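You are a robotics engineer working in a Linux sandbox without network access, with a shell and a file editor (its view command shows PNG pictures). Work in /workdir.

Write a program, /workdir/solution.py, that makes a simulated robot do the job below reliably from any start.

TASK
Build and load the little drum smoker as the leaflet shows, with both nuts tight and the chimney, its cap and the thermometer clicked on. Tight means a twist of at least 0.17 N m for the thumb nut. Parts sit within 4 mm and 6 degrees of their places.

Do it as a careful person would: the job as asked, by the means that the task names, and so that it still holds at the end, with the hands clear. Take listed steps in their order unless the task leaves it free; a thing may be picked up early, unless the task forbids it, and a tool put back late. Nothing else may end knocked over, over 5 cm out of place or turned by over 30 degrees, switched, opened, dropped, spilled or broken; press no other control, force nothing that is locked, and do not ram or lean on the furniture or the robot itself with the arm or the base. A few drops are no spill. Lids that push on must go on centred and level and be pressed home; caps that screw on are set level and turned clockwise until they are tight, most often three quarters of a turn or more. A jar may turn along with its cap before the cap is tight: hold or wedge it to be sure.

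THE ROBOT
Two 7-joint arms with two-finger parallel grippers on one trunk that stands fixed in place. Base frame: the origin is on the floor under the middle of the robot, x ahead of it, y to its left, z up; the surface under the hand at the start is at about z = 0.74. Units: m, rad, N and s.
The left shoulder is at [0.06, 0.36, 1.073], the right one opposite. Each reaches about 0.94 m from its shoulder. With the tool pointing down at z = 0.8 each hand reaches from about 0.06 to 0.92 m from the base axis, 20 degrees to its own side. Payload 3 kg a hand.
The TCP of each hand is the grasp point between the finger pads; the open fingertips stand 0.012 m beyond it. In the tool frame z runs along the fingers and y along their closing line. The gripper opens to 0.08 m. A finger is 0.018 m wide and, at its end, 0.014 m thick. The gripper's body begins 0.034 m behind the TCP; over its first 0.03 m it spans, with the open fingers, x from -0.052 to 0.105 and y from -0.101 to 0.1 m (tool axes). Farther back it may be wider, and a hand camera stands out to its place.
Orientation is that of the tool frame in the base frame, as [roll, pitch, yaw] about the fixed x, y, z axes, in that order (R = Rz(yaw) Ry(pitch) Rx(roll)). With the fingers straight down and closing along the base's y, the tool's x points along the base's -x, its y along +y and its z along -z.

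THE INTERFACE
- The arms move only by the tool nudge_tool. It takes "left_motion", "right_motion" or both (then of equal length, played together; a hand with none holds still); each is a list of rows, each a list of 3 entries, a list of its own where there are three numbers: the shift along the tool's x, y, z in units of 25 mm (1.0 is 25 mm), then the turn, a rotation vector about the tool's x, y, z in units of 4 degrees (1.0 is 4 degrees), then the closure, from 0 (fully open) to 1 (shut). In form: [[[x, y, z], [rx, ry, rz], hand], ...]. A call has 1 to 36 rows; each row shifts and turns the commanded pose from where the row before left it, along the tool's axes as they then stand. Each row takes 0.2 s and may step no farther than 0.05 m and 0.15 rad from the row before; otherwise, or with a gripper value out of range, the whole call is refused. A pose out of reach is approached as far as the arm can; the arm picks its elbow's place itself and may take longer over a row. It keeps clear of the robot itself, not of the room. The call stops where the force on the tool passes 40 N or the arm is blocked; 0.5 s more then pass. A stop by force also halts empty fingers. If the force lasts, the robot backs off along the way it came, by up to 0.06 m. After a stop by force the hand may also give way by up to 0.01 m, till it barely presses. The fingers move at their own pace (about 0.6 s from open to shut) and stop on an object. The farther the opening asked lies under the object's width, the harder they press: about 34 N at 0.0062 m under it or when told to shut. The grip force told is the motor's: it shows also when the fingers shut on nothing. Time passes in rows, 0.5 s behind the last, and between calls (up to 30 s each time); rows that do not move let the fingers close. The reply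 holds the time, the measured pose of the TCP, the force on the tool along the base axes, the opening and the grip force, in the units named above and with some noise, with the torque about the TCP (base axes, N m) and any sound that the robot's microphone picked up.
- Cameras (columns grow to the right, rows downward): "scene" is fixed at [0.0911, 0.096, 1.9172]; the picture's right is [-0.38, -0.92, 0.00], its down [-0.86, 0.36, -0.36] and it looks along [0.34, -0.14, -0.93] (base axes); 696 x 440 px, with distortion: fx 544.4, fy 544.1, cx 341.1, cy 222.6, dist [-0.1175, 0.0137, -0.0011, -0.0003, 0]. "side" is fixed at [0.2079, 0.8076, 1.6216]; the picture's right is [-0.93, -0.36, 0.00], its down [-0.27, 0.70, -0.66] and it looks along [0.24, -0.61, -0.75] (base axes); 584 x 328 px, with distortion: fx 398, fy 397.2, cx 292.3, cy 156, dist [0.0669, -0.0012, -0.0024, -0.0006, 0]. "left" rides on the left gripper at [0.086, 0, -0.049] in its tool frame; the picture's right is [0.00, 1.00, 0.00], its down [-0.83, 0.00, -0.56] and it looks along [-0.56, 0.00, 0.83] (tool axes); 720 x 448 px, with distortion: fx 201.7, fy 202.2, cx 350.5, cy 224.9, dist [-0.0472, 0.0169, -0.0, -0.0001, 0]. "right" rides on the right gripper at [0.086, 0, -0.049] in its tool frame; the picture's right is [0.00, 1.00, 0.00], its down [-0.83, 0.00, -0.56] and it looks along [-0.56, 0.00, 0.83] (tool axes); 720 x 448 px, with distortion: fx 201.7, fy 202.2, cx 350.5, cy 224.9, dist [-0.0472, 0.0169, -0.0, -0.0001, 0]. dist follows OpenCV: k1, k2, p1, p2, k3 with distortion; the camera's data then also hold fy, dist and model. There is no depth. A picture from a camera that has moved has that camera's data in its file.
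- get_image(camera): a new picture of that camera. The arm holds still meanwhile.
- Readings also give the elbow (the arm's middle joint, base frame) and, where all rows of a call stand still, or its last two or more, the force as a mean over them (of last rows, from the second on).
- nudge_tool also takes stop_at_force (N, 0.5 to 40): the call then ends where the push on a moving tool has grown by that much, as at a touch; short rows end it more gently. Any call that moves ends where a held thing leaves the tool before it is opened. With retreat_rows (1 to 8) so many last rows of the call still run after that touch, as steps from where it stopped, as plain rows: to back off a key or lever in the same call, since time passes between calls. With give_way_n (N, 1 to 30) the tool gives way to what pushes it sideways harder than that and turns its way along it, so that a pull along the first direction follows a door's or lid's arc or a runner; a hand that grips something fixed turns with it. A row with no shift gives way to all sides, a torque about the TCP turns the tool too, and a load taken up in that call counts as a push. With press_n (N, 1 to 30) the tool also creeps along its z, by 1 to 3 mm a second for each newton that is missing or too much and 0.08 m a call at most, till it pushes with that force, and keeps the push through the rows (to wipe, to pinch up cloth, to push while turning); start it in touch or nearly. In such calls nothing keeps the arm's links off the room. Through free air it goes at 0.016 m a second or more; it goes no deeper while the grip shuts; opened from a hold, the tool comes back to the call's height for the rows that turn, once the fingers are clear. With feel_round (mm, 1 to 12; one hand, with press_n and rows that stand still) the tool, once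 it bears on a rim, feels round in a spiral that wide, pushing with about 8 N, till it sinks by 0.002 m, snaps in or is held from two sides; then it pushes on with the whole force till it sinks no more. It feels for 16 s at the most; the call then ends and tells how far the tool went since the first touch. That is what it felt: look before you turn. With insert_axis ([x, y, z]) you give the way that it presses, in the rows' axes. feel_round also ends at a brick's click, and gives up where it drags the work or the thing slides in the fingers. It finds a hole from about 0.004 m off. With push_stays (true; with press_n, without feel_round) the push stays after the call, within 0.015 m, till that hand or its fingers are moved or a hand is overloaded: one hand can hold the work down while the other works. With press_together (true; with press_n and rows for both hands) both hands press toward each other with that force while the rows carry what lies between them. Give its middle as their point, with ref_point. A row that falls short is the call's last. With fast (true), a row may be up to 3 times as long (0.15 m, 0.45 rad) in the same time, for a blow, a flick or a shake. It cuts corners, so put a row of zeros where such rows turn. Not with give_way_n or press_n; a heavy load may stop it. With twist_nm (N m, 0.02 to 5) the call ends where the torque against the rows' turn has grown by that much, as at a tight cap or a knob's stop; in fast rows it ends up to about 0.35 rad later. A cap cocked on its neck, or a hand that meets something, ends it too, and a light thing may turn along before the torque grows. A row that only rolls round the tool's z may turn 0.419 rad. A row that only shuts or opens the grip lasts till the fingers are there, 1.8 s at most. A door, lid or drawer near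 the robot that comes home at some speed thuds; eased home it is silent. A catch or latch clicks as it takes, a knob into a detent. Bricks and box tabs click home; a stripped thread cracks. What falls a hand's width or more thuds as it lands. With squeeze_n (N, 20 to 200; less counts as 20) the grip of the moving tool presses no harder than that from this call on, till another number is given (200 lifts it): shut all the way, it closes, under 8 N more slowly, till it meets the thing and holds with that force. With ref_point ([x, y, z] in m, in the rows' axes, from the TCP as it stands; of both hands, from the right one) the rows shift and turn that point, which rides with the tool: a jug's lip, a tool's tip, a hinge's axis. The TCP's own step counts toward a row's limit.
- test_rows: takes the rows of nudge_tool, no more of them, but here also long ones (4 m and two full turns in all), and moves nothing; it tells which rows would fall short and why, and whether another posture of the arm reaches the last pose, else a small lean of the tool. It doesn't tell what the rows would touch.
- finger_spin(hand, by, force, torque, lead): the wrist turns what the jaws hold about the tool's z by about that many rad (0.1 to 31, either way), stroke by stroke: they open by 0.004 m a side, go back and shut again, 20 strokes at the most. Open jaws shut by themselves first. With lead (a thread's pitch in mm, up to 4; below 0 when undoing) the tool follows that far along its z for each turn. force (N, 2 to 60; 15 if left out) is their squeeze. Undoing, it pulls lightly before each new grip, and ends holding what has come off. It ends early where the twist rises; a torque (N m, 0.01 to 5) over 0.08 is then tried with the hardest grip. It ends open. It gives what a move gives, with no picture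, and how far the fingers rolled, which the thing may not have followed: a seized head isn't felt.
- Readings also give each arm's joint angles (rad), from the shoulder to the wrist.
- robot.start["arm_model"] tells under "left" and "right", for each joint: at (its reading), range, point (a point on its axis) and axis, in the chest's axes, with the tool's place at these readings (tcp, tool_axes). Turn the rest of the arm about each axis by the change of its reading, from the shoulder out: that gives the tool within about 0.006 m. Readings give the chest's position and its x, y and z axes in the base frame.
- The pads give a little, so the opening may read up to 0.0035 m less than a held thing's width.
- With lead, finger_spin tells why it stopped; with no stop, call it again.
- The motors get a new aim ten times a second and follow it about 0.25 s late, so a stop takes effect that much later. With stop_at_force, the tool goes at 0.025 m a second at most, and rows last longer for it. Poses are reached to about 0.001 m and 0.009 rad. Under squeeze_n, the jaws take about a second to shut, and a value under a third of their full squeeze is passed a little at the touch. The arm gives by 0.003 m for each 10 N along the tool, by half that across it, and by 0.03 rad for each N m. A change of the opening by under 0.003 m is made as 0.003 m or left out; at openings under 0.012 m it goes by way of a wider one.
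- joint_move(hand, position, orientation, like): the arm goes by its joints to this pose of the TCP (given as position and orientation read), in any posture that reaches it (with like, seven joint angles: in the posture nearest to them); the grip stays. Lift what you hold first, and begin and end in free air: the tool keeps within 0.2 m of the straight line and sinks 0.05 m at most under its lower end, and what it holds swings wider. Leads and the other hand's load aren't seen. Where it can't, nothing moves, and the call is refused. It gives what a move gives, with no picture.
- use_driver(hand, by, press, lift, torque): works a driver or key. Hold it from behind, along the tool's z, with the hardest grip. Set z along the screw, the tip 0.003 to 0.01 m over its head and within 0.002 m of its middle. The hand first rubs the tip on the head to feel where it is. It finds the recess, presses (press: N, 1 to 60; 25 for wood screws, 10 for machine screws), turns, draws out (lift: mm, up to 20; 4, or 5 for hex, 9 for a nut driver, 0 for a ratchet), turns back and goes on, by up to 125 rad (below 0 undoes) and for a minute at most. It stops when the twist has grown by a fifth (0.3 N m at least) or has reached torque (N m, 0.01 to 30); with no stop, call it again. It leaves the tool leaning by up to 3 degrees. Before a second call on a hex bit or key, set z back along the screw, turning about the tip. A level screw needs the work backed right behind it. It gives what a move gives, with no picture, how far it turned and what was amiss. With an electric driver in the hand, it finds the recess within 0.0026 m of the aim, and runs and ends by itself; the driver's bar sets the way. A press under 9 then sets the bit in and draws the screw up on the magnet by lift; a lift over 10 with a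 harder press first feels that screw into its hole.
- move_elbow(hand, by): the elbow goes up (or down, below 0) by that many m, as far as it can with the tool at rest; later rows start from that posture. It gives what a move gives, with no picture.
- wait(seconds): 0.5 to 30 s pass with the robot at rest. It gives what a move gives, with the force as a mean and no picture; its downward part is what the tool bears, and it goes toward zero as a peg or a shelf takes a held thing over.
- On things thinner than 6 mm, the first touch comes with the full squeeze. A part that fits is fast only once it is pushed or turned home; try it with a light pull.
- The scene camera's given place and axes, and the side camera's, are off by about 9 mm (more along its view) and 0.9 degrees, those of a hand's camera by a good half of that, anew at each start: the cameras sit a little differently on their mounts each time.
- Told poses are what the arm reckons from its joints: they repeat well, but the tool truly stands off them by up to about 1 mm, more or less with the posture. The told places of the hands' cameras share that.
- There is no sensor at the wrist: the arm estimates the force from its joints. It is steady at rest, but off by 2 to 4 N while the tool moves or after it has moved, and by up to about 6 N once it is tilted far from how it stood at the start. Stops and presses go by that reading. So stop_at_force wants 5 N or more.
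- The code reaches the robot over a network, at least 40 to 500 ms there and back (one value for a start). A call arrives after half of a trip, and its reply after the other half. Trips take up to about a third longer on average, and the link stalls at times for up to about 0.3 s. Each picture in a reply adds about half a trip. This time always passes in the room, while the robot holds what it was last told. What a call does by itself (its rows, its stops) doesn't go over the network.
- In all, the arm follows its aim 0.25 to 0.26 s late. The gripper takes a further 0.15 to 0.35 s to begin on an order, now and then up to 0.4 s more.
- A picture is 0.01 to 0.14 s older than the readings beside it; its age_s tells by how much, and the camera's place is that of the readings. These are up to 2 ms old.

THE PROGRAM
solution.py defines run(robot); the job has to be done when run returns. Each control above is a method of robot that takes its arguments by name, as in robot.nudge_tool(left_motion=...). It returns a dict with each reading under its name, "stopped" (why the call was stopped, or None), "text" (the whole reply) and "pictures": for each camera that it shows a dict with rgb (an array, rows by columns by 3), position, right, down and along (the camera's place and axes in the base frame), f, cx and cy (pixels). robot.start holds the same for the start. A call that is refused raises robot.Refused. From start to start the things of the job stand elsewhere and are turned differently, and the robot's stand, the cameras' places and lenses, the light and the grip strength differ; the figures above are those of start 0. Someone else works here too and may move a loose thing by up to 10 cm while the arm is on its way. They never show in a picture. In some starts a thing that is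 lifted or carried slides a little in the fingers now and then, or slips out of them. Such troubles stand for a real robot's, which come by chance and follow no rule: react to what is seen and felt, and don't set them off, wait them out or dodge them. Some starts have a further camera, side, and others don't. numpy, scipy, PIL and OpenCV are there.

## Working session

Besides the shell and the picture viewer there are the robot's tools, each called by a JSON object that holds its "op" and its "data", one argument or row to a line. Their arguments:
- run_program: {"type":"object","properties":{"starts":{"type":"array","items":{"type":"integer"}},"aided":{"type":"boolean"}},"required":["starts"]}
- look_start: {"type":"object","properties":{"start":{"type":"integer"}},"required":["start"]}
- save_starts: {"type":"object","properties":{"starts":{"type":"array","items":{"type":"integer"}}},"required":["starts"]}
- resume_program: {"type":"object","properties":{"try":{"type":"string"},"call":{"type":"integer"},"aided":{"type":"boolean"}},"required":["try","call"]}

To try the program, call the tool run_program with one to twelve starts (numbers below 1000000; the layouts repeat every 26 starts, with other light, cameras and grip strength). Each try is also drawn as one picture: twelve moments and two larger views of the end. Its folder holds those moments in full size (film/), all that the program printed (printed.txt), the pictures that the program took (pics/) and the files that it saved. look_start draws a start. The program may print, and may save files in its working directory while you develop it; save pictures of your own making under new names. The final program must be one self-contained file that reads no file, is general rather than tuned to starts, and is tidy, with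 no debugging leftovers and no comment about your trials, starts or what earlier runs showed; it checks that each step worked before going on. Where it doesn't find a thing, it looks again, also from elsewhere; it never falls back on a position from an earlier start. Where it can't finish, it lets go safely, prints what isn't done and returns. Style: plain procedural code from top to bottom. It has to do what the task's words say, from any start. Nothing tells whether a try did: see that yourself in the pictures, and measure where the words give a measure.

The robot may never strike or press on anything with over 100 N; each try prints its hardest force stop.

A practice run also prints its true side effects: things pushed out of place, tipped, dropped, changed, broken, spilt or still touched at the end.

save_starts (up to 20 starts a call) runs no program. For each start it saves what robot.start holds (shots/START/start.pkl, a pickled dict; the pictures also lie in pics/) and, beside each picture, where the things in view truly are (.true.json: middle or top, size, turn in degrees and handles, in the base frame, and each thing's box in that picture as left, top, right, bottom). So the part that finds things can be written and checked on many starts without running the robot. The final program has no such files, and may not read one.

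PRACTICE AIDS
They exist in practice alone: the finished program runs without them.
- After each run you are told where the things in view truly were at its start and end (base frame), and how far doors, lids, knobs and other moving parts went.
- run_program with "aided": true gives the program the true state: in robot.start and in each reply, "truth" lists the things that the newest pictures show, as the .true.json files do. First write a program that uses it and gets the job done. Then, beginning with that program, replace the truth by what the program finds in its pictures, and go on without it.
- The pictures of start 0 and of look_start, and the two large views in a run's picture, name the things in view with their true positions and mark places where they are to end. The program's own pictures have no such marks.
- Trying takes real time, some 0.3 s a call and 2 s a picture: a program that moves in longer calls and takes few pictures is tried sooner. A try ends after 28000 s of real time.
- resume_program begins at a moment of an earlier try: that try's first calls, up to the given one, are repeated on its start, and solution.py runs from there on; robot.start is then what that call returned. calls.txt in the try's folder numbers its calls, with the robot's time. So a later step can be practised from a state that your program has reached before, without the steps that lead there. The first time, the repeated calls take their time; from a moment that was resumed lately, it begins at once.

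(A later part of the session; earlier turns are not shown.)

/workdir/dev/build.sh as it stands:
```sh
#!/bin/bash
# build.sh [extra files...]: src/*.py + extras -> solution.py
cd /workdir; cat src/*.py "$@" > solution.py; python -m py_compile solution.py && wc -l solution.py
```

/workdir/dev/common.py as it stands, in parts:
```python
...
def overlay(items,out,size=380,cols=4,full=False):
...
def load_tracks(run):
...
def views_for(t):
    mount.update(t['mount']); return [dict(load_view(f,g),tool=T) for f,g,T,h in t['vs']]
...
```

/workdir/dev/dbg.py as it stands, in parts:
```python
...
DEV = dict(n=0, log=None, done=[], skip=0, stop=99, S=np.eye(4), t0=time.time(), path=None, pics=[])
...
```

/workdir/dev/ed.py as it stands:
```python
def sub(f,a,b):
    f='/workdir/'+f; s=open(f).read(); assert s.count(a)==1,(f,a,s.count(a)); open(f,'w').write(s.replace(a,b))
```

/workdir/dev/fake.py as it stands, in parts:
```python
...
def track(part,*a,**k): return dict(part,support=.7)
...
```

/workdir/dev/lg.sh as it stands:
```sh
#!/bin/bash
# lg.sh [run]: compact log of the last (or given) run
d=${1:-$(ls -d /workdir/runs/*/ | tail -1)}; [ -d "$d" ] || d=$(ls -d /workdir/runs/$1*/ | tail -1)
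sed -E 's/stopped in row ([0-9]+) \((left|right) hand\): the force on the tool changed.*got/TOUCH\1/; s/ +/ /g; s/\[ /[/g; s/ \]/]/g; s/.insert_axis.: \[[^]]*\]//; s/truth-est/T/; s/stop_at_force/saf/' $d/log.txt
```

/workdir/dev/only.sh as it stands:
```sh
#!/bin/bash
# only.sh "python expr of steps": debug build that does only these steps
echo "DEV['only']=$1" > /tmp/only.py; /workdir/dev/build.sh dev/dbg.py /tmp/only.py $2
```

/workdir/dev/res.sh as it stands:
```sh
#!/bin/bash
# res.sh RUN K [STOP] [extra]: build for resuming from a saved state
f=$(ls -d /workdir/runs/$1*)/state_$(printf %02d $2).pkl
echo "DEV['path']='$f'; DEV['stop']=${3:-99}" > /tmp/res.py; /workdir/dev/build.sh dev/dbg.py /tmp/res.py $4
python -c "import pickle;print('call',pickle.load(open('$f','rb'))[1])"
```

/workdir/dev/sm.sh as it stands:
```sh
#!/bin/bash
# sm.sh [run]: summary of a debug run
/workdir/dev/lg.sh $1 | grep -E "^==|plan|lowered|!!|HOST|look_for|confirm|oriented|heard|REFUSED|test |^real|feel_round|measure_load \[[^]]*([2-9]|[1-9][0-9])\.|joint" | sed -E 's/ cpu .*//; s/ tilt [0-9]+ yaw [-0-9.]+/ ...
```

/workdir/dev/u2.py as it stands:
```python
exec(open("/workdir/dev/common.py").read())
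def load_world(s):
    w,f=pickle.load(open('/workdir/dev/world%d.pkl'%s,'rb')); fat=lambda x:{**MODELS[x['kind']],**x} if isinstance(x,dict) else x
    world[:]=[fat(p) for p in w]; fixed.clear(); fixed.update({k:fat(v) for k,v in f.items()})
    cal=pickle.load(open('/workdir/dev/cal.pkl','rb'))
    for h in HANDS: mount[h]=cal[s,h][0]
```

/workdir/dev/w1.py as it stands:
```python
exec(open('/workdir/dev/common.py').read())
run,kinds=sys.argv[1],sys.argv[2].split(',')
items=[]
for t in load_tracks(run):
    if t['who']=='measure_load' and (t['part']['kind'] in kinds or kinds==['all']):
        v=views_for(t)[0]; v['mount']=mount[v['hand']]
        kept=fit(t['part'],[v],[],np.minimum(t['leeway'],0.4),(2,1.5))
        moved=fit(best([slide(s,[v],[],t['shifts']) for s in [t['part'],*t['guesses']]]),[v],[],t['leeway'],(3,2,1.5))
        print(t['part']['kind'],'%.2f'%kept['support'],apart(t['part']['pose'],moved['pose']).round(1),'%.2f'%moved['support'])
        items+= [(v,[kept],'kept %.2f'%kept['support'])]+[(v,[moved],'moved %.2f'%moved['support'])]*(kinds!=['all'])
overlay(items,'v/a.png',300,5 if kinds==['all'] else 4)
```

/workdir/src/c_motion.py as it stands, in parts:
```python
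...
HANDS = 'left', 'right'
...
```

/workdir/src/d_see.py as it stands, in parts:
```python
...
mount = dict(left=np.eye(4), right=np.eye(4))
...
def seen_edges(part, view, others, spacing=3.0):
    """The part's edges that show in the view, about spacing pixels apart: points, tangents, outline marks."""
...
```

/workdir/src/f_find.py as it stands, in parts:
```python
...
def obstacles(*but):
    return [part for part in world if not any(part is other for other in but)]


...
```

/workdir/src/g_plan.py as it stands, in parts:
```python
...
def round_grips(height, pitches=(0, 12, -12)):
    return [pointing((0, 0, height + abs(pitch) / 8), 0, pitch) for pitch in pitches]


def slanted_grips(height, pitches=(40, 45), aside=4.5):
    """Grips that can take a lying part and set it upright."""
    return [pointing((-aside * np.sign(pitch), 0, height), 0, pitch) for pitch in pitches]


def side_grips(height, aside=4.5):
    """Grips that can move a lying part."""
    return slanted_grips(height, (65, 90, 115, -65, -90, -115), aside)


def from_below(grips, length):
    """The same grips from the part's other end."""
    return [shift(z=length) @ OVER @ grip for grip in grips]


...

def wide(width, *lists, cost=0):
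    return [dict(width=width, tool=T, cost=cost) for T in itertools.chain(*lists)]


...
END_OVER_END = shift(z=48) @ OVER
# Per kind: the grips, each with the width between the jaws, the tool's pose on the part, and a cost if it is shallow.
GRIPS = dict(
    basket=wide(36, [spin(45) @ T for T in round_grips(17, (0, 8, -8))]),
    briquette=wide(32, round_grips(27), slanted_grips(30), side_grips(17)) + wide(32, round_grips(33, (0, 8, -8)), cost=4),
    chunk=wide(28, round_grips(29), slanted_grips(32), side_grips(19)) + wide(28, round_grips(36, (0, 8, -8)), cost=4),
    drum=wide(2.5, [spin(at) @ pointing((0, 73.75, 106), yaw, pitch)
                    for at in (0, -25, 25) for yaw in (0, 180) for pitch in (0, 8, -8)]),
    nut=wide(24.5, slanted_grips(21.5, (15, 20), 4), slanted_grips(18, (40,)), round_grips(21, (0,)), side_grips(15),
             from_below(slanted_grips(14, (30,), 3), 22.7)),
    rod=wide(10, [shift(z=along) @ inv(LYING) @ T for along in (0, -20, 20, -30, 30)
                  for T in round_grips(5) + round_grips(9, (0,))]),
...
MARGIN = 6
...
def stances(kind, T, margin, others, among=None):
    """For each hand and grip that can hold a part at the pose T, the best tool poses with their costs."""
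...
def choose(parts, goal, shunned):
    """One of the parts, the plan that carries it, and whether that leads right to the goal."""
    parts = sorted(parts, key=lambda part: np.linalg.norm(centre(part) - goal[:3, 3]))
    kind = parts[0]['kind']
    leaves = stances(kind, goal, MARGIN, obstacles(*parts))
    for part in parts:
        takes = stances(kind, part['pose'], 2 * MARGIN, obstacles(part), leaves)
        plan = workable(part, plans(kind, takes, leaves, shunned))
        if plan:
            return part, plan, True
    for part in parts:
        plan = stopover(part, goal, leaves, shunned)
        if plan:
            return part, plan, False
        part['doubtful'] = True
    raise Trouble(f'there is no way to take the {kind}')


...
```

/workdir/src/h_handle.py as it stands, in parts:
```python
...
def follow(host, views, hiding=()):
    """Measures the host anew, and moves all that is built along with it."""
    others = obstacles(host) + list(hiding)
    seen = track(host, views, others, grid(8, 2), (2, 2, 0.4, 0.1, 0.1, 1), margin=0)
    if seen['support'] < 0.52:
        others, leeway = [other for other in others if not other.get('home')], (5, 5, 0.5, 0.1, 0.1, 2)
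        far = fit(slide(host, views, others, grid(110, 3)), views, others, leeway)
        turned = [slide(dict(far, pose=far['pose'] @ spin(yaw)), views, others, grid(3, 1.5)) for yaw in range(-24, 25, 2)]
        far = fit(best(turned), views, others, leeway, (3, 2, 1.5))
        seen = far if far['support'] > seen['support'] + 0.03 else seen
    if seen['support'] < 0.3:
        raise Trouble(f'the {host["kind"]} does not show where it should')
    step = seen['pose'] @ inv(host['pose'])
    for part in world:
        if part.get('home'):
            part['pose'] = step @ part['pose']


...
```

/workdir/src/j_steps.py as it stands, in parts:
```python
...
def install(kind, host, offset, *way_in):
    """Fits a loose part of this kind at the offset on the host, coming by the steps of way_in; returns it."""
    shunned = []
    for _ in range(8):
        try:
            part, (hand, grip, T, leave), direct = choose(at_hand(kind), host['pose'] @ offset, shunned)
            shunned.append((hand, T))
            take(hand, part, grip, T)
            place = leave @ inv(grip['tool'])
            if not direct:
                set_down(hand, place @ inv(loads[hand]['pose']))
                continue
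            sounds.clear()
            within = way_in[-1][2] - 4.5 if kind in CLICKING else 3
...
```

```bash
cd /workdir; dev/lg.sh | sed -n '/== 2 /,/look_for/p' | cut -c1-200; cat > dev/w5.py <<'EOF'
exec(open('/workdir/dev/common.py').read())
run,who=sys.argv[1],sys.argv[2]; sel=eval(sys.argv[3]) if len(sys.argv)>3 else slice(None)
ts=[t for t in load_tracks(run) if t['who']==who or t['who']+':'+t['part']['kind']==who]
ts=ts[sel] if isinstance(sel,slice) else [ts[i] for i in sel]
items=[]
for t in ts:
    for v in views_for(t):
        v['mount']=mount[v['hand']]; items.append((v,[t['res']],'%s %.2f'%(t['part']['kind'],t['res']['support'])))
full=len(sys.argv)>4
overlay(items,'v/a.png',640 if full else 320,2 if full else 4,full)
EOF
python dev/w5.py 030 follow "slice(0,4)" full
```

```text
== 2 install chunk
62 t154/10 l nudge 14 {'fast': True} [-366.1 -168.7 349.4] y-0 l0.0 F [0.2 -0.9 1.4] Mz-0.12 gap 44.9/0 q3 0.2 
 plan chunk [468.6 -194.4 1.4] l90.0 y-95.0 s0.53 T[0.4 -0.3 0.1] tilt 90 yaw -4.0 STOPOVER right [4.5 0. 19.] pitch 90 cpu 9.0
64 t159/4 r nudge 15 {'fast': True} [487.8 -196.1 66.1] y87 l0.0 F [-0.4 0.5 -0.9] Mz-0.08 gap 40.2/0 q3 -0.3 
65 pic right
 take [0.2 0. 0.1 -0. 0. 0.] chunk [468.6 -194.3 1.5] l90.0 y86.2 s0.41 T[0.2 -0.4 0.] tilt 90 yaw -4.0
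66 t164/3 r nudge 14 {'saf': 9} [487.4 -195.2 6.1] y87 l0.1 F [0.6 0.3 -0.4] Mz0.08 gap 40.2/0 q3 0.1 
67 t165/2 r nudge 1 [487.4 -195.3 6.] y87 l0.1 F [0.7 0.2 -0.5] Mz0.07 gap 26.5/32 q3 0.1 
68 t168/4 r nudge 9 [250.8 -73.3 37.1] y135 l0.1 F [0.3 -0.1 -0.8] Mz-0.03 gap 26.5/31 q3 -0.0 
69 t170/5 r nudge 6 {'saf': 6} [250.5 -72.8 18.2] y135 l0.1 F [0. 0.2 1.] Mz-0.08 gap 26.5/32 q3 -0.0 TOUCH6 
70 t172/4 r nudge 6 [251. -74.4 83.1] y135 l0.1 F [1.1 1.3 -2.4] Mz-0.11 gap 36.7/0 q3 -0.0 
 plan chunk [237. -86.1 13.6] l90.0 y69.4 s0.41 T[-0.5 -0.5 0.5] tilt 90 yaw 46.0 right [-4.5 0. 32.] pitch 40 cpu 3.7
72 t179/2 r nudge 9 {'fast': True} [241.3 -81.1 78.5] y135 l50.0 F [-2.4 0.6 -1.3] Mz-0.11 gap 39.8/0 q3 -0.5 
73 pic right
 take [-0.1 -0.1 0. -0. -0. 0.1] chunk [264.4 -59.2 13.7] l90.1 y-108.8 s0.90 T[-0.4 -0.4 0.5] tilt 90 yaw 46.0
74 t183/3 r nudge 14 {'saf': 9} [241.7 -81.1 18.2] y135 l49.9 F [-2.3 1.6 -1.1] Mz0.12 gap 39.8/0 q3 -0.5 
75 t185/4 r nudge 1 [241.6 -81. 18.4] y135 l49.9 F [-1.8 1.2 -1.1] Mz0.13 gap 26.9/32 q3 -0.5 
76 t190/8 r nudge 18 [4.8 3.2 85.7] y120 l40.5 F [1.7 -0.3 0.4] Mz-0.11 gap 26.9/32 q3 0.2 
77 pic right
 measure_load [0. 0. -0.3 0. 0. 0.] chunk [1.1 0.6 54.5] l0.2 y119.5 s0.34 T[0.1 -1. 0.1] tilt 179 yaw -28.0
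 follow [0. 0. 0. 0. -0. 0.] basket [0.2 0.5 28.1] l0.2 y-90.3 s0.00 T[-0.6 0. 0.2] tilt 0 yaw -90.0
!! Trying again: the basket does not show where it should.
78 t196/11 r nudge 17 [242.1 -82.1 37.1] y135 l50.6 F [-2.3 0.5 -2.4] Mz0.12 gap 26.9/32 q3 -0.5 
79 t198/7 r nudge 6 {'saf': 6} [241. -81.4 17.8] y134 l49.9 F [-2.8 0.8 0.] Mz0.19 gap 26.9/32 q3 -0.5 TOUCH6 
80 t201/5 r nudge 6 [242.3 -81.8 83.4] y135 l49.9 F [-2.1 0.3 -4.3] Mz-0.02 gap 35.9/0 q3 -0.5 
81 t205/3 r nudge 16 {'fast': True} [249.3 -72.8 149.1] y-29 l12.3 F [1. 0.3 0.5] Mz-0.07 gap 80.0/0 q3 -0.7 
82 pic right
83 t208/3 r nudge 9 {'fast': True} [250.2 -73.5 149.6] y32 l12.1 F [0.2 1.2 -1.4] Mz-0.07 gap 80.0/0 q3 -0.6 
84 pic right
85 t211/4 r nudge 9 {'fast': True} [249.4 -74. 148.9] y91 l12.0 F [1.1 0.4 -2.8] Mz-0.03 gap 80.0/0 q3 -0.5 
86 pic right
 look_for chunk ['chunk [264.7 -60.7 12.4] l87.8 y138.5 s1.00 T[-0.1 -0.2 1.1] tilt 90 yaw 44.0']
```

View /workdir/v/a.png

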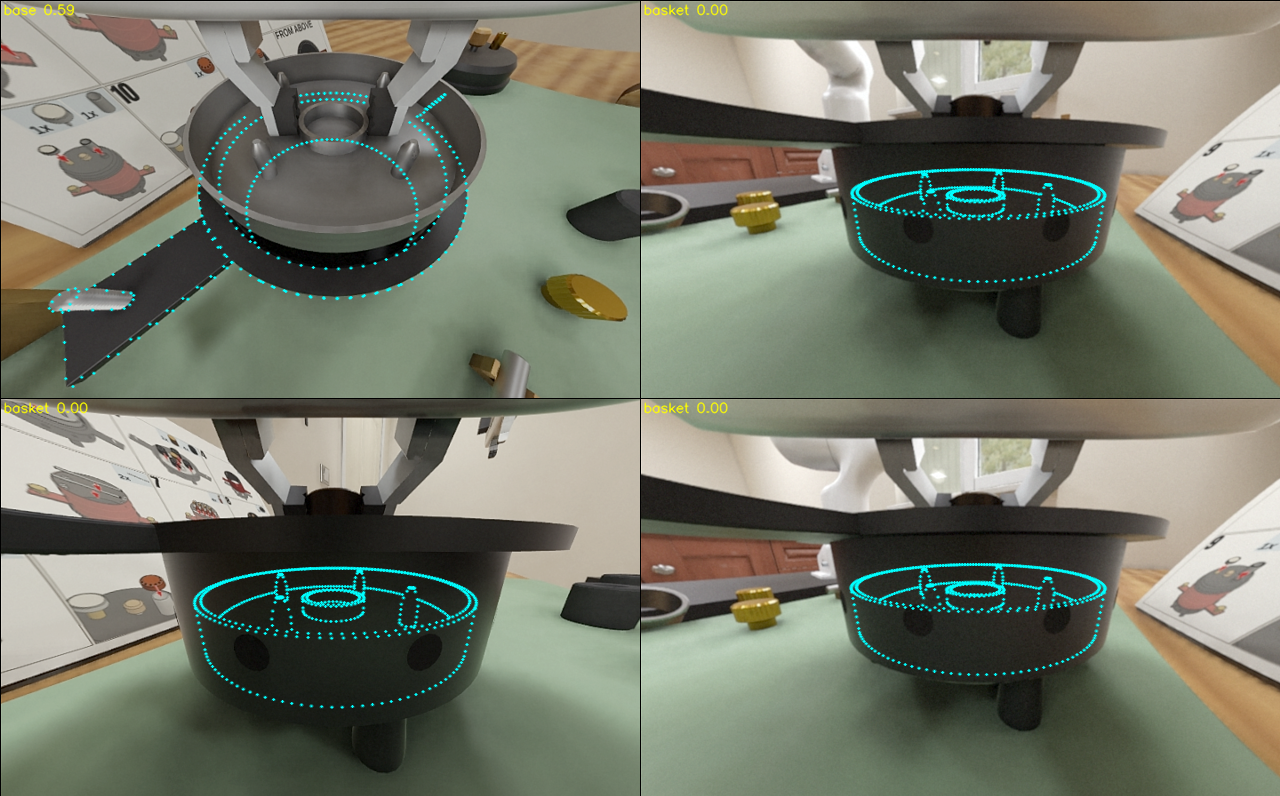

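```bash
cd /workdir; python - <<'EOF'
exec(open('/workdir/dev/ed.py').read())
sub('src/g_plan.py','''def wide(width, *lists, cost=0):
    return [dict(width=width, tool=T, cost=cost) for T in itertools.chain(*lists)]''','''def wide(width, *lists, cost=0, fits=True):
    return [dict(width=width, tool=T, cost=cost, fits=fits) for T in itertools.chain(*lists)]''')
sub('src/g_plan.py','''# Per kind: the grips, each with the width between the jaws, the tool's pose on the part, and a cost if it is shallow.''',
'''# Per kind: the grips, each with the width between the jaws, the tool's pose on the part, a cost if it is shallow, and
# whether it serves to fit the part or only to move it on the mat.''')
sub('src/g_plan.py','''    briquette=wide(32, round_grips(27), slanted_grips(30), side_grips(17)) + wide(32, round_grips(33, (0, 8, -8)), cost=4),
    chunk=wide(28, round_grips(29), slanted_grips(32), side_grips(19)) + wide(28, round_grips(36, (0, 8, -8)), cost=4),
''','''    briquette=wide(32, round_grips(27)) + wide(32, round_grips(33, (0, 8, -8)), cost=4)
    + wide(32, slanted_grips(30), side_grips(17), fits=False),
    chunk=wide(28, round_grips(29)) + wide(28, round_grips(36, (0, 8, -8)), cost=4)
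    + wide(28, slanted_grips(32), side_grips(19), fits=False),
''')
sub('src/g_plan.py','''    nut=wide(24.5, slanted_grips(21.5, (15, 20), 4), slanted_grips(18, (40,)), round_grips(21, (0,)), side_grips(15),
             from_below(slanted_grips(14, (30,), 3), 22.7)),
''','''    nut=wide(24.5, slanted_grips(21.5, (15, 20), 4), round_grips(21, (0,)))
    + wide(24.5, slanted_grips(18, (40,)), side_grips(15), from_below(slanted_grips(14, (30,), 3), 22.7), fits=False),
''')
sub('src/g_plan.py','''    leaves = stances(kind, goal, MARGIN, obstacles(*parts))
''','''    fitting = [(hand, k) for hand in HANDS for k, grip in enumerate(GRIPS[kind]) if grip['fits']]
    leaves = stances(kind, goal, MARGIN, obstacles(*parts), fitting)
''')
sub('src/h_handle.py','''    others = obstacles(host) + list(hiding)
    seen = track(''','''    others = obstacles(host) + list(hiding)
    if sum(len(seen_edges(host, view, others)[0]) for view in views) < 30:
        return
    seen = track(''')
EOF
cat dev/u4.py; cat dev/fake.py | head -60
```

```text
exec(open("/workdir/dev/u2.py").read())
FLIP=os.environ.get('FLIP')
parked=lambda h: True
workable=lambda p,c: c[0][1:] if c else None
at_hand=loose_parts
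def install(kind, host, offset, *way_in):
    t=time.time(); o=''; hand='left'; T=leave=PARK['left']
    if kind=='chimney' and FLIP: loose_parts(kind)[0]['pose']=loose_parts(kind)[0]['pose']@END_OVER_END
    for k in range(4):
        try: part, (hand, grip, T, leave), direct = choose(loose_parts(kind), host['pose'] @ offset, []); w=grip['width']; grip=grip['tool']; rest=None if direct else leave@inv(grip)
        except Trouble as e: print('  !!',kind,e); part=loose_parts(kind)[0]; break
        o+='%s%s p%.0f s%.1f/%.1f c%.0f/%.0f'%('STOP ' if rest is not None else '',hand[0],180-lean(grip),strain(hand,T),strain(hand,leave),clearance(T,w+12,obstacles(part)),clearance(leave,w+6,obstacles(part)))
        if rest is None: break
        part['pose']=rest
    if 'STOP' in o or kind=='chimney' or max(strain(hand,T),strain(hand,leave))>4: print(kind[:4],o,'%.0fs'%(time.time()-t) if time.time()-t>2 else '',end='| ')
    part['pose']=host['pose']@offset; part['home']=True; return part
def tighten(drum,nuts):
    for h,n in zip(HANDS,nuts):
        n['pose']=stud(h,drum)
    for h in []:
        a=roomy_hold(stud(h,drum),RUN_DOWN); b=roomy_hold(stud(h,drum),TIGHTEN)
        print(h[0],a[2],b[1][:3,3],'%.1f'%max(strain(h,a[0]@spin(y)@a[1]) for y in (-a[2],a[2])),end='| ')
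for s in [int(a) for a in sys.argv[1:]] or SURV:
    load_world(s); survey=lambda: world[0]; print('\n==',s,world[0]['pose'][:2,3],end=' ')
    build(['basket', 'fuel', 'drum', 'nuts', 'rods', 'sausages', 'lid', 'thermometer', 'chimney', 'cap'])
# kinematic smoke test: python fake.py LAYOUT
exec(open("/workdir/dev/u2.py").read())
os.makedirs('/tmp/fake',exist_ok=True); os.chdir('/tmp/fake')
S=int(sys.argv[1])
class Fake:
    class Refused(Exception): pass
    def __init__(s):
        s.T={h:PARK[h].copy() for h in HANDS}; s.g={h:80. for h in HANDS}; s.t=0; s.n=0; s.pics=0; s.nut=0; s.start=s.reply()
    def reply(s,**k):
        o=dict(clock=s.t,stopped=None,text='',**k)
        for h in HANDS:
            o[h+'_position']=s.T[h][:3,3]/1000; o[h+'_orientation']=Rotation.from_matrix(s.T[h][:3,:3]).as_euler('xyz'); o[h+'_finger_gap']=s.g[h]/1000
            o[h+'_wrist_force']=[0,0,0]; o[h+'_torque']=[0,0,0.15*(s.g[h]<30)]; o[h+'_finger_force']=0; o[h+'_joint angles']=[0]*7
        return o
    def nudge_tool(s,**k):
        f=3 if k.get('fast') else 1; s.n+=1; L=[len(k[h+'_motion']) for h in HANDS if h+'_motion' in k]
        assert len(set(L))==1 and 1<=L[0]<=36,L
        dt=0
        for h in HANDS:
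            t=0
            for d,r,c in k.get(h+'_motion',[]):
                d=np.array(d)*25; r=np.array(r)*4
                assert np.linalg.norm(d)<=50*f and np.linalg.norm(r)<=8.59*f and 0<=c<=1,(d,r,c)
                s.T[h]=s.T[h]@pose(d,r); g=80*(1-c); t+=max(.2,np.linalg.norm(d)/25 if 'stop_at_force' in k else 0)
                if g==0: g=s.width
                if abs(g-s.g[h])>2 and np.linalg.norm(d)<.01: t+=.6
                s.g[h]=g
                fr=sys._getframe(); names=[]
                while fr: names.append(fr.f_code.co_name); fr=fr.f_back
                if 'travel' in names:
                    cl=clearance(s.T[h],s.g[h],[p for p in world])
                    if cl<1.5: log('CLOSE',cl,names[2:7])
            dt=max(dt,t)
        s.t+=dt+.5+.3
        return s.reply(heard='a snap') if 'press_n' in k else s.reply()
    def test_rows(s,**k): s.n+=1; s.t+=.3; return {'text':''}
    def get_image(s,camera): s.pics+=1; s.t+=.4; return s.reply()
fake=Fake(); fake.width=24.5
def survey():
    load_world(S); return world[0]
def look(hand):
    now['robot'].get_image(camera=hand); return dict(hand=hand,tool=tool(hand),gap=gap(hand))
def track(part,*a,**k): return dict(part,support=.7)
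def settle(part,*a,**k): return dict(part,support=.7)
slide=settle
_take=take
def take(hand,part,grip,T):
    fake.width=grip['width']; _take(hand,part,grip,T); fake.width=fake.width
_tighten=tighten
def tighten(*a): fake.width=24.5; _tighten(*a)
exec(open('/workdir/dev/dbg.py').read())
run(fake); print(fake.t,fake.n,fake.pics)
```

```bash
cd /workdir; python - <<'EOF'
exec(open('/workdir/dev/ed.py').read())
sub('src/j_steps.py',"    for _ in range(8):\n        try:\n            part, (hand","    for _ in range(10):\n        try:\n            part, (hand")
EOF
cat > /tmp/x.py <<'EOF'
DEV['only']=set(range(21))-{10}
EOF
dev/res.sh 030 1 99 /tmp/x.py; (cd dev; python u4.py > /tmp/u4.txt 2>&1 &) 
```

```text
1643 solution.py
call 61
```

{"op": "resume_program", "data": {
  "try": "030_start37",
  "call": 61,
  "aided": true
}}

```text
start 37: the program ran to its end; ended at 731 s after 251 calls; force stops 0; side effects: none; picture: runs/031_start37/film.png
truly, at the start (base frame, m): charcoal basket middle [0.405, -0.205, 0.762], turned -90.0 degrees; briquette middle [0.65, -0.073, 0.769], turned -31.0 degrees; briquette middle [0.583, -0.045, 0.769], turned -168.0 degrees; briquette middle [0.326, -0.097, 0.769], turned -12.0 degrees; briquette middle [0.386, -0.004, 0.769], turned -176.0 degrees; hickory chunk middle [0.372, -0.333, 0.754], turned -4.0 degrees; smoker drum middle [0.46, 0.537, 0.812], turned -160.0 degrees; hanging rod middle [0.361, 0.22, 0.767], turned -90.0 degrees; hanging rod middle [0.416, 0.22, 0.767], turned -90.0 degrees; sausage hanger middle [0.487, 0.36, 0.817], turned 0.0 degrees; sausage hanger middle [0.527, 0.36, 0.817], turned 0.0 degrees; sausage hanger middle [0.567, 0.36, 0.817], turned 0.0 degrees; sausage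 hanger middle [0.607, 0.36, 0.817], turned 0.0 degrees; smoker lid middle [0.603, -0.238, 0.785], turned 61.0 degrees; thumb nut middle [0.319, 0.104, 0.763], turned -1.0 degrees; thumb nut middle [0.396, 0.09, 0.763], turned 169.0 degrees
truly, at the end (base frame, m): charcoal basket middle [0.567, 0.155, 0.79], turned -90.0 degrees; briquette middle [0.609, 0.154, 0.8], turned 45.0 degrees; briquette middle [0.567, 0.112, 0.8], turned -153.0 degrees; briquette middle [0.526, 0.155, 0.8], turned 78.0 degrees; briquette middle [0.567, 0.198, 0.8], turned -161.0 degrees; hickory chunk middle [0.567, 0.154, 0.802], turned -21.0 degrees; smoker drum middle [0.568, 0.154, 0.882], turned 90.0 degrees; hanging rod middle [0.545, 0.156, 0.925], turned -90.0 degrees; hanging rod middle [0.592, 0.154, 0.925], turned -90.0 degrees; sausage hanger middle [0.569, 0.197, 0.897], turned -90.0 degrees; sausage hanger middle [0.569, 0.168, 0.897], turned -90.0 degrees; sausage hanger middle [0.567, 0.113, 0.897], turned -90.0 degrees; sausage hanger middle [0.568, 0.139, 0.897], turned -90.0 degrees; smoker lid middle [0.569, 0.154, 0.967], turned -89.0 degrees; thumb nut middle [0.567, 0.039, 0.843], turned -1.0 degrees; thumb nut middle [0.567, 0.271, 0.843], turned 124.0 degrees
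The smoker is built and loaded.
```

```bash
cd /workdir; dev/sm.sh; cut -c1-330 /tmp/u4.txt
```

```text
2 chunk: | plan [468.6 -194.4 1.4] l90.0 y-95.0 s0.53 T[0.4 -0.3 0.1] STOPOVER right [4.5 0. 19.] pitch 90 | plan [237.3 -86.9 14.2] l90.1 y-12.8 s0.41 T[-0.7 -0.3 0.] STOPOVER right [-4.5 0. 32.] pitch 40 | plan [250.4 -72.9 0.8] l0.0 y89.6 s0.85 T[0.9 -0.7 -0.8] left [0. 0. 29.] pitch 0 | lowered 0.5 | confirm [-0.4 -0.2 0. 0.1 -0.2 -0.] s0.72 T[-0.5 -0.5 -0.]
3 briquette: | plan [199.8 16.1 0.2] l0.0 y-90.1 s0.95 T[-0.1 -0.3 0.1] left [0. 0. 27.] pitch 0 | lowered -0.1 | confirm [-0.2 0.1 -0. -0.1 -0. 0.] s0.56 T[-0.3 -0.9 -0.4]
4 briquette: | plan [228. 83.4 0.1] l0.5 y-90.1 s0.95 T[-0.3 -0.2 0.4] left [0. 0. 27.] pitch 0 | lowered -0.4 | confirm [-0.1 -0.2 -0.1 0. -0.1 -0.] s0.53 T[-1.4 -0.7 0.2]
5 briquette: | plan [158.7 -180.6 0.1] l0.0 y-90.1 s0.98 T[-0.4 -0.4 -0.4] left [0. 0. 27.] pitch 0 | lowered 0.2 | confirm [-0.3 0.2 -0.2 -0.1 -0.1 0.] s0.80 T[-0.7 0.9 0.2]
6 briquette: | plan [252. -241.1 -0.1] l0.4 y-90.1 s0.95 T[0.2 -0.2 -0.6] left [0. 0. 27.] pitch 0 | lowered 0.3 | confirm [-0.1 0.2 0. -0.1 -0.1 0.] s0.62 T[-0.2 -0.4 -0.2]
7 drum: | plan [-381.9 -106.5 0.6] l0.3 y20.2 s0.78 T[-0.8 0. 0.3] left [0. 73.8 106.] pitch 0 | lowered 0.5 | confirm [0.3 -0.2 -0.2 0.2 0.1 -0.1] s0.65 T[-0.6 -0.7 0.1]
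8 nut: | plan [64.8 -170.7 -0.9] l0.0 y-90.1 s0.81 T[-0.3 -0.3 0.7] left [-4. 0. 21.5] pitch 15 |155 t378/19 l nudge 5 {'press_n': 8, 'feel_round': 4} [-120. 1.1 100.3] y-90 l15.6 F [0. -0.4 1.6] Mz0.08 gap 24.2/32 q3 0.0 stopped in row 5 (left hand): it sank and bears again, or is held | lowered -1.1 | confirm [-0.3 0.1 -0. -0. -0.1 0.] s0.58 T[-1.4 0. 0.]
9 nut: | plan [50.7 -247.9 -0.4] l0.9 y-90.1 s0.69 T[-0.2 -0.3 -0.1] right [-4. 0. 21.5] pitch 15 |169 t410/13 r nudge 5 {'press_n': 8, 'feel_round': 4} [119. -0.5 102.3] y89 l14.9 F [1.5 -0.5 -0.3] Mz-0.11 gap 23.8/32 q3 2.2 stopped in row 5 (right hand): it sank and bears again, or is h | lowered -0.4 | confirm [-1.5 -2.2 2.8 -0.1 0.4 0.] s0.53 T[0.5 2.6 -2.9]
11 rod: | plan [-65.8 -150.2 14.] l90.0 y-89.8 s0.68 T[-0.9 -0.9 1.3] left [-9. 0. -20.] pitch 90 | lowered -0.3 | confirm [-0.8 -2.1 -0.8 0.5 -0. 0.1] s0.82 T[-0. 1.5 1.7]
12 rod: | plan [-64.7 -205.5 13.8] l90.0 y89.9 s0.71 T[-0.6 0.1 1.3] left [-9. 0. 0.] pitch 90 | lowered -0.6 | confirm [0.1 -0. -0. 0. -0. 0.] s0.81 T[-0.6 1.4 0.8]
13 hanger: | plan [-204.4 -0. 100.2] l0.2 y0.0 s0.65 T[-0.3 0.4 -0.3] left [0. 0. 15.] pitch 0 | lowered 1.6 | confirm [-0.2 -0.1 0.1 0. 0.1 -0.] s0.72 T[-1.7 0.7 1.3]
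14 hanger: | plan [-204.9 39.8 100.4] l0.2 y-0.1 s0.62 T[-0.1 -0.1 -0.4] left [0. 0. 15.] pitch 0 | lowered 0.6 | confirm [-0.3 2. 5.7 -0.7 0.3 -0.2] s0.76 T[-0.5 -3.1 -4.2] | confirm [-0.4 -0.7 1.4 0.6 -0.5 0.1] s0.69 T[-0.9 -1.2 0.1]
15 hanger: | plan [-205.2 -39.6 99.9] l0.2 y0.2 s0.66 T[-0.7 -0.4 -0.1] left [0. 0. 15.] pitch 0 | lowered 0.6 | confirm [0.9 1.4 4.1 -0.7 -0.6 0.3] s0.69 T[-1.4 -1.6 -2.7] | confirm [0.4 -0.4 0.6 0.2 0.1 -0.] s0.62 T[-0.4 -0.4 0.8]
16 hanger: | plan [-205.3 -79.5 99.8] l0.1 y-0.1 s0.71 T[-0.9 -0.5 -0.1] left [0. 0. 15.] pitch 0 | lowered 0.2 | confirm [-0. -0.1 0.1 -0. -0. 0.] s0.64 T[-1.1 0.4 1.2]
17 lid: | plan [393.3 35.8 -0.8] l0.7 y60.1 s0.79 T[-0.3 0.2 1.3] right [0. 0. 57.] pitch 0 | lowered -0.6 | confirm [1.6 0.3 -0.9 -0.2 -1.2 -0.7] s0.76 T[0.2 0. 1.5]
18 thermometer: | plan [-227.9 -181.5 0.2] l0.0 y-90.1 s0.82 left [0. 0. 36.1] pitch 25 | lowered 11.8 |275 t652/13 l nudge 5 {'press_n': 22} [-45. 0.9 257.7] y-60 l24.8 F [-5.7 -1.1 21.7] Mz-0.02 gap 34.7/32 q3 1.0 {'heard': 'snap'} | confirm [0.3 0.1 0.2 -0. 0.1 0.] s0.84 
19 chimney: | oriented chimney [107.5 -279.7 1.1] l64.1 y5.6 s0.85 [0.9 0.1 0.4] |283 test right hand would fall short: row 4, 5, 6, 7, 8, 9, 10, 11, 12 (row 4: the arm would meet the other arm; short by 0.03 m and 0.017 rad; another posture of the arm reaches  |284 test right hand would fall short: row 4, 5, 6, 7, 8, 9, 10, 11 (row 4: the arm would meet the other arm; short by 0.03 m and 0.017 rad; another posture of the arm reaches the  |285 test right hand would fall short: row 4, 5, 6, 7, 8, 9, 10, 11, 12 (row 4: the arm would meet the other arm; short by 0.023 m and 0.017 rad; another posture of the arm reaches |286 test right hand would fall short: row 4, 5, 6, 7, 8, 9, 10, 11, 12 (row 4: the arm would meet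 the other arm; short by 0.023 m and 0.017 rad; another posture of the arm reaches | plan [107.5 -279.7 1.1] l64.1 y5.6 s0.85 left [-4.5 0. 36.] pitch 40 | lowered 2.0 |297 t696/10 l nudge 5 {'press_n': 22} [42.4 0.3 257.1] y-60 l40.5 F [-1. -0.9 21.5] Mz0.00 gap 28.5/32 q3 1.4 {'heard': 'snap'} | confirm [-0.2 -0.1 0.2 -0. -0.1 0.] s0.68 
20 cap: | plan [170.8 -248.5 -0.4] l1.7 y-90.1 s0.72 left [0. 0. 15.5] pitch 0 | lowered 0.6 |309 t724/10 l nudge 5 {'press_n': 15} [48.1 2.7 273.5] y-75 l0.2 F [-1.8 -2.8 15.2] Mz0.03 gap 35.9/32 q3 1.4 {'heard': 'snap'} | confirm [0.2 0.1 0.1 -0.1 -0. 0.] s0.71  |!! The smoker is built and loaded. |real 1403

== 0 [616.1   55.45] chim r p45 s3.8/3.8 c3/12 | 
== 2 [566.05 106.21] ther l p35 s4.4/2.9 c11/13 3s| chim l p40 s5.1/3.4 c4/7 | 
== 3 [665.66   6.76] briq STOP r p90 s2.5/0.1 c4/8STOP r p40 s4.2/3.3 c6/1r p0 s0.0/0.5 c15/2 43s| chim r p40 s5.6/3.4 c4/12 | 
== 5 [518.92  54.95] chim STOP r p90 s0.1/0.5 c7/7r p40 s5.1/3.3 c4/12 5s| 
== 7 [568.03  55.31] chim STOP r p115 s2.7/2.3 c3/4r p40 s4.4/3.3 c4/12 5s| 
== 9 [665.52  55.33] chim r p0 s0.0/0.1 c25/16 | 
== 11 [566.66 155.57] chun STOP r p45 s3.8/5.1 c1/6l p0 s1.7/0.0 c17/9 9s| ther l p25 s5.5/2.1 c4/13 2s| chim r p45 s3.0/3.8 c9/12 | 
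== 12 [666.13 155.6 ] ther STOP l p80 s2.3/2.1 c2/12l p45 s1.3/3.7 c6/13 7s| chim STOP r p90 s0.1/0.6 c6/7r p40 s4.9/3.3 c4/12 3s| 
== 13 [616.94  55.47] chim r p40 s4.4/3.3 c4/12 | 
== 17 [517.87 105.4 ] chim STOP r p90 s0.0/3.7 c7/7r p40 s5.3/3.3 c4/12 3s| 
== 21 [516.6   54.97] chim STOP r p90 s0.2/3.4 c6/7r p40 s4.2/3.3 c4/12 6s| 
== 24 [716.63   4.67] chim r p40 s5.1/3.4 c3/12 | 
```

```bash
cd /workdir; dev/lg.sh | sed -n '/== 8 /,/== 11/p' | cut -c1-220; python dev/w1.py 031 nut
```

```text
== 8 install nut
 plan nut [64.8 -170.7 -0.9] l0.0 y-90.1 s0.81 T[-0.3 -0.3 0.7] tilt 0 yaw 169.0 left [-4. 0. 21.5] pitch 15 cpu 2.4
147 t362/4 l nudge 11 {'fast': True} [62.9 -174.2 81.4] y-45 l14.8 F [1.6 -0.2 1.5] Mz-0.05 gap 36.3/0 q3 0.2 
148 pic left
 take [0.4 -0.1 0.3 0. 0.1 -0.] nut [64.9 -170.3 -0.6] l0.1 y-45.1 s0.75 T[-0.7 -0.3 0.4] tilt 0 yaw 169.0
149 t366/7 l nudge 14 {'saf': 9} [61.7 -173. 21.] y-45 l14.9 F [-0.1 -1.3 1.3] Mz-0.02 gap 36.3/0 q3 0.0 
150 t367/4 l nudge 1 [61.8 -173.1 20.9] y-45 l14.9 F [-0.1 -1.6 1.2] Mz-0.04 gap 24.2/32 q3 0.0 
151 t371/14 l nudge 15 [-119.9 1. 124.9] y-90 l14.9 F [-0.5 -0.9 2.] Mz0.17 gap 24.2/32 q3 0.0 
152 pic left
 measure_load [0. 0. -0.8 -0.1 0.5 0.] nut [-115.7 1.2 102.9] l0.6 y-89.9 s0.30 T[-0.6 0.1 -0.3] tilt 0 yaw 124.0
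 follow [0.1 -0. 0.1 0. 0. -0.] drum [0.3 1.1 71.] l0.1 y-90.1 s0.66 T[-0.6 -0.9 -0.2] tilt 0 yaw 90.0
153 t374/4 l nudge 2 [-120.8 1.2 113.2] y-90 l15.6 F [-0.7 -0.8 0.1] Mz0.01 gap 24.2/33 q3 0.0 
154 t375/6 l nudge 5 {'saf': 6} [-119.6 1.6 106.9] y-90 l15.5 F [-0.4 -1.1 0.2] Mz0.09 gap 24.2/32 q3 0.0 TOUCH4 
155 t378/19 l nudge 5 {'press_n': 8, 'feel_round': 4} [-120. 1.1 100.3] y-90 l15.6 F [0. -0.4 1.6] Mz0.08 gap 24.2/32 q3 0.0 stopped in row 5 (left hand): it sank and bears again, or is held from two sides; the commanded
156 t380/6 l nudge 1 {'saf': 7} [-120. 1.1 100.3] y-90 l15.6 F [-0.9 -0.5 4.2] Mz0.08 gap 24.2/32 q3 0.0 
 lowered -1.1
157 t382/7 l nudge 6 [-120.1 0.2 164.3] y-90 l15.5 F [0.1 -0.7 0.9] Mz-0.09 gap 32.4/0 q3 -0.0 
158 pic left
 confirm [-0.3 0.1 -0. -0. -0.1 0.] nut [-115.7 1.1 80.6] l0.1 y-90.1 s0.58 T[-1.4 0. 0.] tilt 0 yaw 124.0
## saved 08 at call 158 real 616 cpu 51
== 9 install nut
159 t388/9 l nudge 13 {'fast': True} [-366.3 -168. 348.4] y-0 l0.1 F [0.9 -0.7 1.5] Mz-0.02 gap 32.4/0 q3 -0.0 
 plan nut [50.7 -247.9 -0.4] l0.9 y-90.1 s0.69 T[-0.2 -0.3 -0.1] tilt 0 yaw -1.0 right [-4. 0. 21.5] pitch 15 cpu 2.5
161 t393/6 r nudge 17 {'fast': True} [55.5 -247.9 81.5] y90 l15.8 F [1.4 -1.2 -2.4] Mz0.00 gap 35.9/0 q3 2.1 
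162 pic right
 take [0. 0. 0. 0. -0. 0.] nut [50.7 -247.9 -0.4] l0.9 y89.9 s0.50 T[-0.2 -0.3 -0.1] tilt 0 yaw -1.0
163 t397/6 r nudge 14 {'saf': 9} [54.1 -247.9 21.7] y90 l15.5 F [0.9 0.2 0.1] Mz-0.04 gap 35.9/0 q3 2.2 
164 t399/4 r nudge 1 [54.2 -247.7 21.7] y90 l15.5 F [1.2 -0.1 0.3] Mz-0.04 gap 23.8/32 q3 2.2 
165 t402/12 r nudge 13 [120.9 0.3 125.3] y90 l15.0 F [0.5 0.3 -0.8] Mz0.04 gap 23.8/32 q3 2.1 
166 pic right
 measure_load [0. 0.1 0. 0. 0. 0.] nut [117.5 -0.2 102.9] l0.1 y89.7 s0.27 T[-0.2 -0.7 0.5] tilt 1 yaw -1.0
 follow [0.3 -0.3 0. -0. 0. -0.3] drum [0.6 1.4 71.] l0.1 y-90.4 s0.69 T[-0.8 -0.6 -0.2] tilt 0 yaw 90.0
167 t405/3 r nudge 2 [119.8 0.3 114.9] y90 l14.8 F [0.8 0.4 -0.8] Mz-0.05 gap 23.8/31 q3 2.1 
168 t406/5 r nudge 6 {'saf': 6} [119.5 0.4 109.1] y90 l14.8 F [1.7 -0.1 -0.2] Mz-0.08 gap 23.8/32 q3 2.1 TOUCH5 
169 t410/13 r nudge 5 {'press_n': 8, 'feel_round': 4} [119. -0.5 102.3] y89 l14.9 F [1.5 -0.5 -0.3] Mz-0.11 gap 23.8/32 q3 2.2 stopped in row 5 (right hand): it sank and bears again, or is held from two sides; the comman
170 t411/3 r nudge 1 {'saf': 7} [119.1 -0.4 102.2] y89 l14.9 F [0.6 -1.3 3.8] Mz-0.13 gap 23.8/31 q3 2.2 
 lowered -0.4
171 t414/5 r nudge 6 [119.7 -1.3 165.1] y89 l14.7 F [1.1 0.9 -2.2] Mz-0.07 gap 32.8/0 q3 2.0 
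172 pic right
 confirm [-1.5 -2.2 2.8 -0.1 0.4 0.] nut [118.8 -0.9 83.2] l0.6 y-90.4 s0.53 T[0.5 2.6 -2.9] tilt 0 yaw -1.0
## saved 09 at call 172 real 694 cpu 54
== 11 install rod
nut 0.03 [ 6.1  0.  -0.6 -0.1 15.8  0. ] 0.14
nut -0.06 [-3.1 -0.  -2.5 -0.1 -7.2 -0. ] 0.05
```

```bash
cd /workdir; dev/only.sh "{7,17,18,19,20}"
```

```text
1642 solution.py
```

{"op": "run_program", "data": {
  "starts": [38],
  "aided": true
}}

```text
start 38: the program ran to its end; ended at 295 s after 126 calls; force stops 0; side effects: none; picture: runs/032_start38/film.png
truly, at the start (base frame, m): charcoal basket middle [0.54, -0.24, 0.762], turned 88.0 degrees; briquette middle [0.69, -0.023, 0.769], turned 1.0 degrees; briquette middle [0.694, -0.11, 0.769], turned -100.0 degrees; briquette middle [0.612, -0.022, 0.769], turned -123.0 degrees; briquette middle [0.594, -0.094, 0.769], turned -2.0 degrees; hickory chunk middle [0.524, -0.05, 0.771], turned 179.0 degrees; smoker drum middle [0.605, 0.56, 0.812], turned -5.0 degrees; hanging rod middle [0.461, 0.22, 0.767], turned -90.0 degrees; hanging rod middle [0.516, 0.22, 0.767], turned -90.0 degrees; sausage hanger middle [0.587, 0.36, 0.817], turned 0.0 degrees; sausage hanger middle [0.627, 0.36, 0.817], turned 0.0 degrees; sausage hanger middle [0.667, 0.36, 0.817], turned 0.0 degrees; sausage hanger middle [0.707, 0.36, 0.817], turned 0.0 degrees; smoker lid middle [0.72, -0.233, 0.785], turned -10.0 degrees; thumb nut middle [0.489, -0.111, 0.763], turned 59.0 degrees; thumb nut middle [0.475, -0.001, 0.763], turned -177.0 degrees
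truly, at the end (base frame, m): charcoal basket middle [0.54, -0.24, 0.762], turned 88.0 degrees; briquette middle [0.69, -0.023, 0.769], turned 1.0 degrees; briquette middle [0.694, -0.11, 0.769], turned -100.0 degrees; briquette middle [0.612, -0.022, 0.769], turned -123.0 degrees; briquette middle [0.594, -0.094, 0.769], turned -2.0 degrees; hickory chunk middle [0.524, -0.05, 0.771], turned 179.0 degrees; smoker drum middle [0.671, 0.151, 0.882], turned -88.0 degrees; hanging rod middle [0.461, 0.22, 0.767], turned -90.0 degrees; hanging rod middle [0.516, 0.22, 0.767], turned -90.0 degrees; sausage hanger middle [0.587, 0.36, 0.817], turned 0.0 degrees; sausage hanger middle [0.627, 0.36, 0.817], turned 0.0 degrees; sausage hanger middle [0.667, 0.36, 0.817], turned 0.0 degrees; sausage hanger middle [0.707, 0.36, 0.817], turned 0.0 degrees; smoker lid middle [0.67, 0.151, 0.967], turned -93.0 degrees; thumb nut middle [0.489, -0.111, 0.763], turned 59.0 degrees; thumb nut middle [0.475, -0.001, 0.763], turned -177.0 degrees
The smoker is built and loaded.
```

```bash
cd /workdir; dev/sm.sh
```

```text
0 :
7 drum: | plan [-405.1 -61.5 0.9] l0.2 y174.9 s0.77 T[-0.5 0.9 -0.4] left [0. 73.8 106.] pitch 0 | lowered -0.2 | confirm [-0. 0.2 0.3 0.1 -0.3 -0.2] s0.72 T[-0.2 1.7 -0.1]
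17 lid: | plan [387.8 53. -1.2] l0.5 y-10.2 s0.79 T[-0.4 0.8 1.7] right [0. 0. 58.5] pitch 12 | lowered 0.0 | confirm [-0.1 -0. 0.1 -0.1 -0.1 -0.] s0.72 T[-0.9 0.2 0.9]
18 thermometer: | plan [-189. -154.1 0.4] l57.0 y65.9 s0.46 STOPOVER left [-21. 0. 32.2] pitch 80 | plan [84. -119.7 0.9] l57.1 y-43.4 s0.53 left [-2. 0. 33.] pitch 45 | lowered 12.2 |82 t185/10 l nudge 5 {'press_n': 22} [-48.3 -1.8 255.2] y-75 l45.2 F [-2.2 -1.2 20.1] Mz-0.13 gap 34.7/31 q3 0.9 {'heard': 'snap'} | confirm [0.1 -0. 0.5 0.1 0.1 -0.] s0.58 
19 chimney: | oriented chimney [273.4 -242.7 14.8] l90.2 y93.9 s0.65 [0.1 -1. -0.] | plan [273.4 -242.7 14.8] l90.2 y93.9 s0.65 STOPOVER right [4.5 0. 24.] pitch 90 | plan [75. -114.2 15.2] l89.7 y-45.4 s0.61 right [-4.5 0. 36.] pitch 45 |107 t259/155 r nudge 5 {'press_n': 8, 'feel_round': 4} [57.1 1.3 256.9] y92 l45.3 F [3.2 8.2 7.4] Mz-0.24 gap 28.1/31 q3 2.3 {'the right tool went since the first touch': [0.0015, -0.0095, - | lowered 0.8 |110 t263/13 r nudge 5 {'press_n': 22} [57.9 1.7 255.9] y92 l45.5 F [3.4 6. 21.5] Mz-0.19 gap 28.1/32 q3 2.3 {'heard': 'snap'} | confirm [0.3 -0. -0.2 -0. 0.1 -0.] s0.53 
20 cap: | plan [74.9 -240.2 -0.6] l1.4 y-90.0 s0.81 left [0. 0. 15.5] pitch 0 | HOST MOVED [0.4 -7. -0. -0. -0. 0.] chimney [50.5 0.6 220.7] l0.1 y-89.6 s0.59  | lowered 0.6 |123 t290/11 l nudge 5 {'press_n': 15} [50.4 0.7 273.] y-60 l0.4 F [-1.6 -0.2 15.7] Mz-0.19 gap 35.9/31 q3 1.9 {'heard': 'snap'} | confirm [-0.2 -0.1 0.1 -0.1 -0.1 0.] s0.71  |!! The smoker is built and loaded. |real 877
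```

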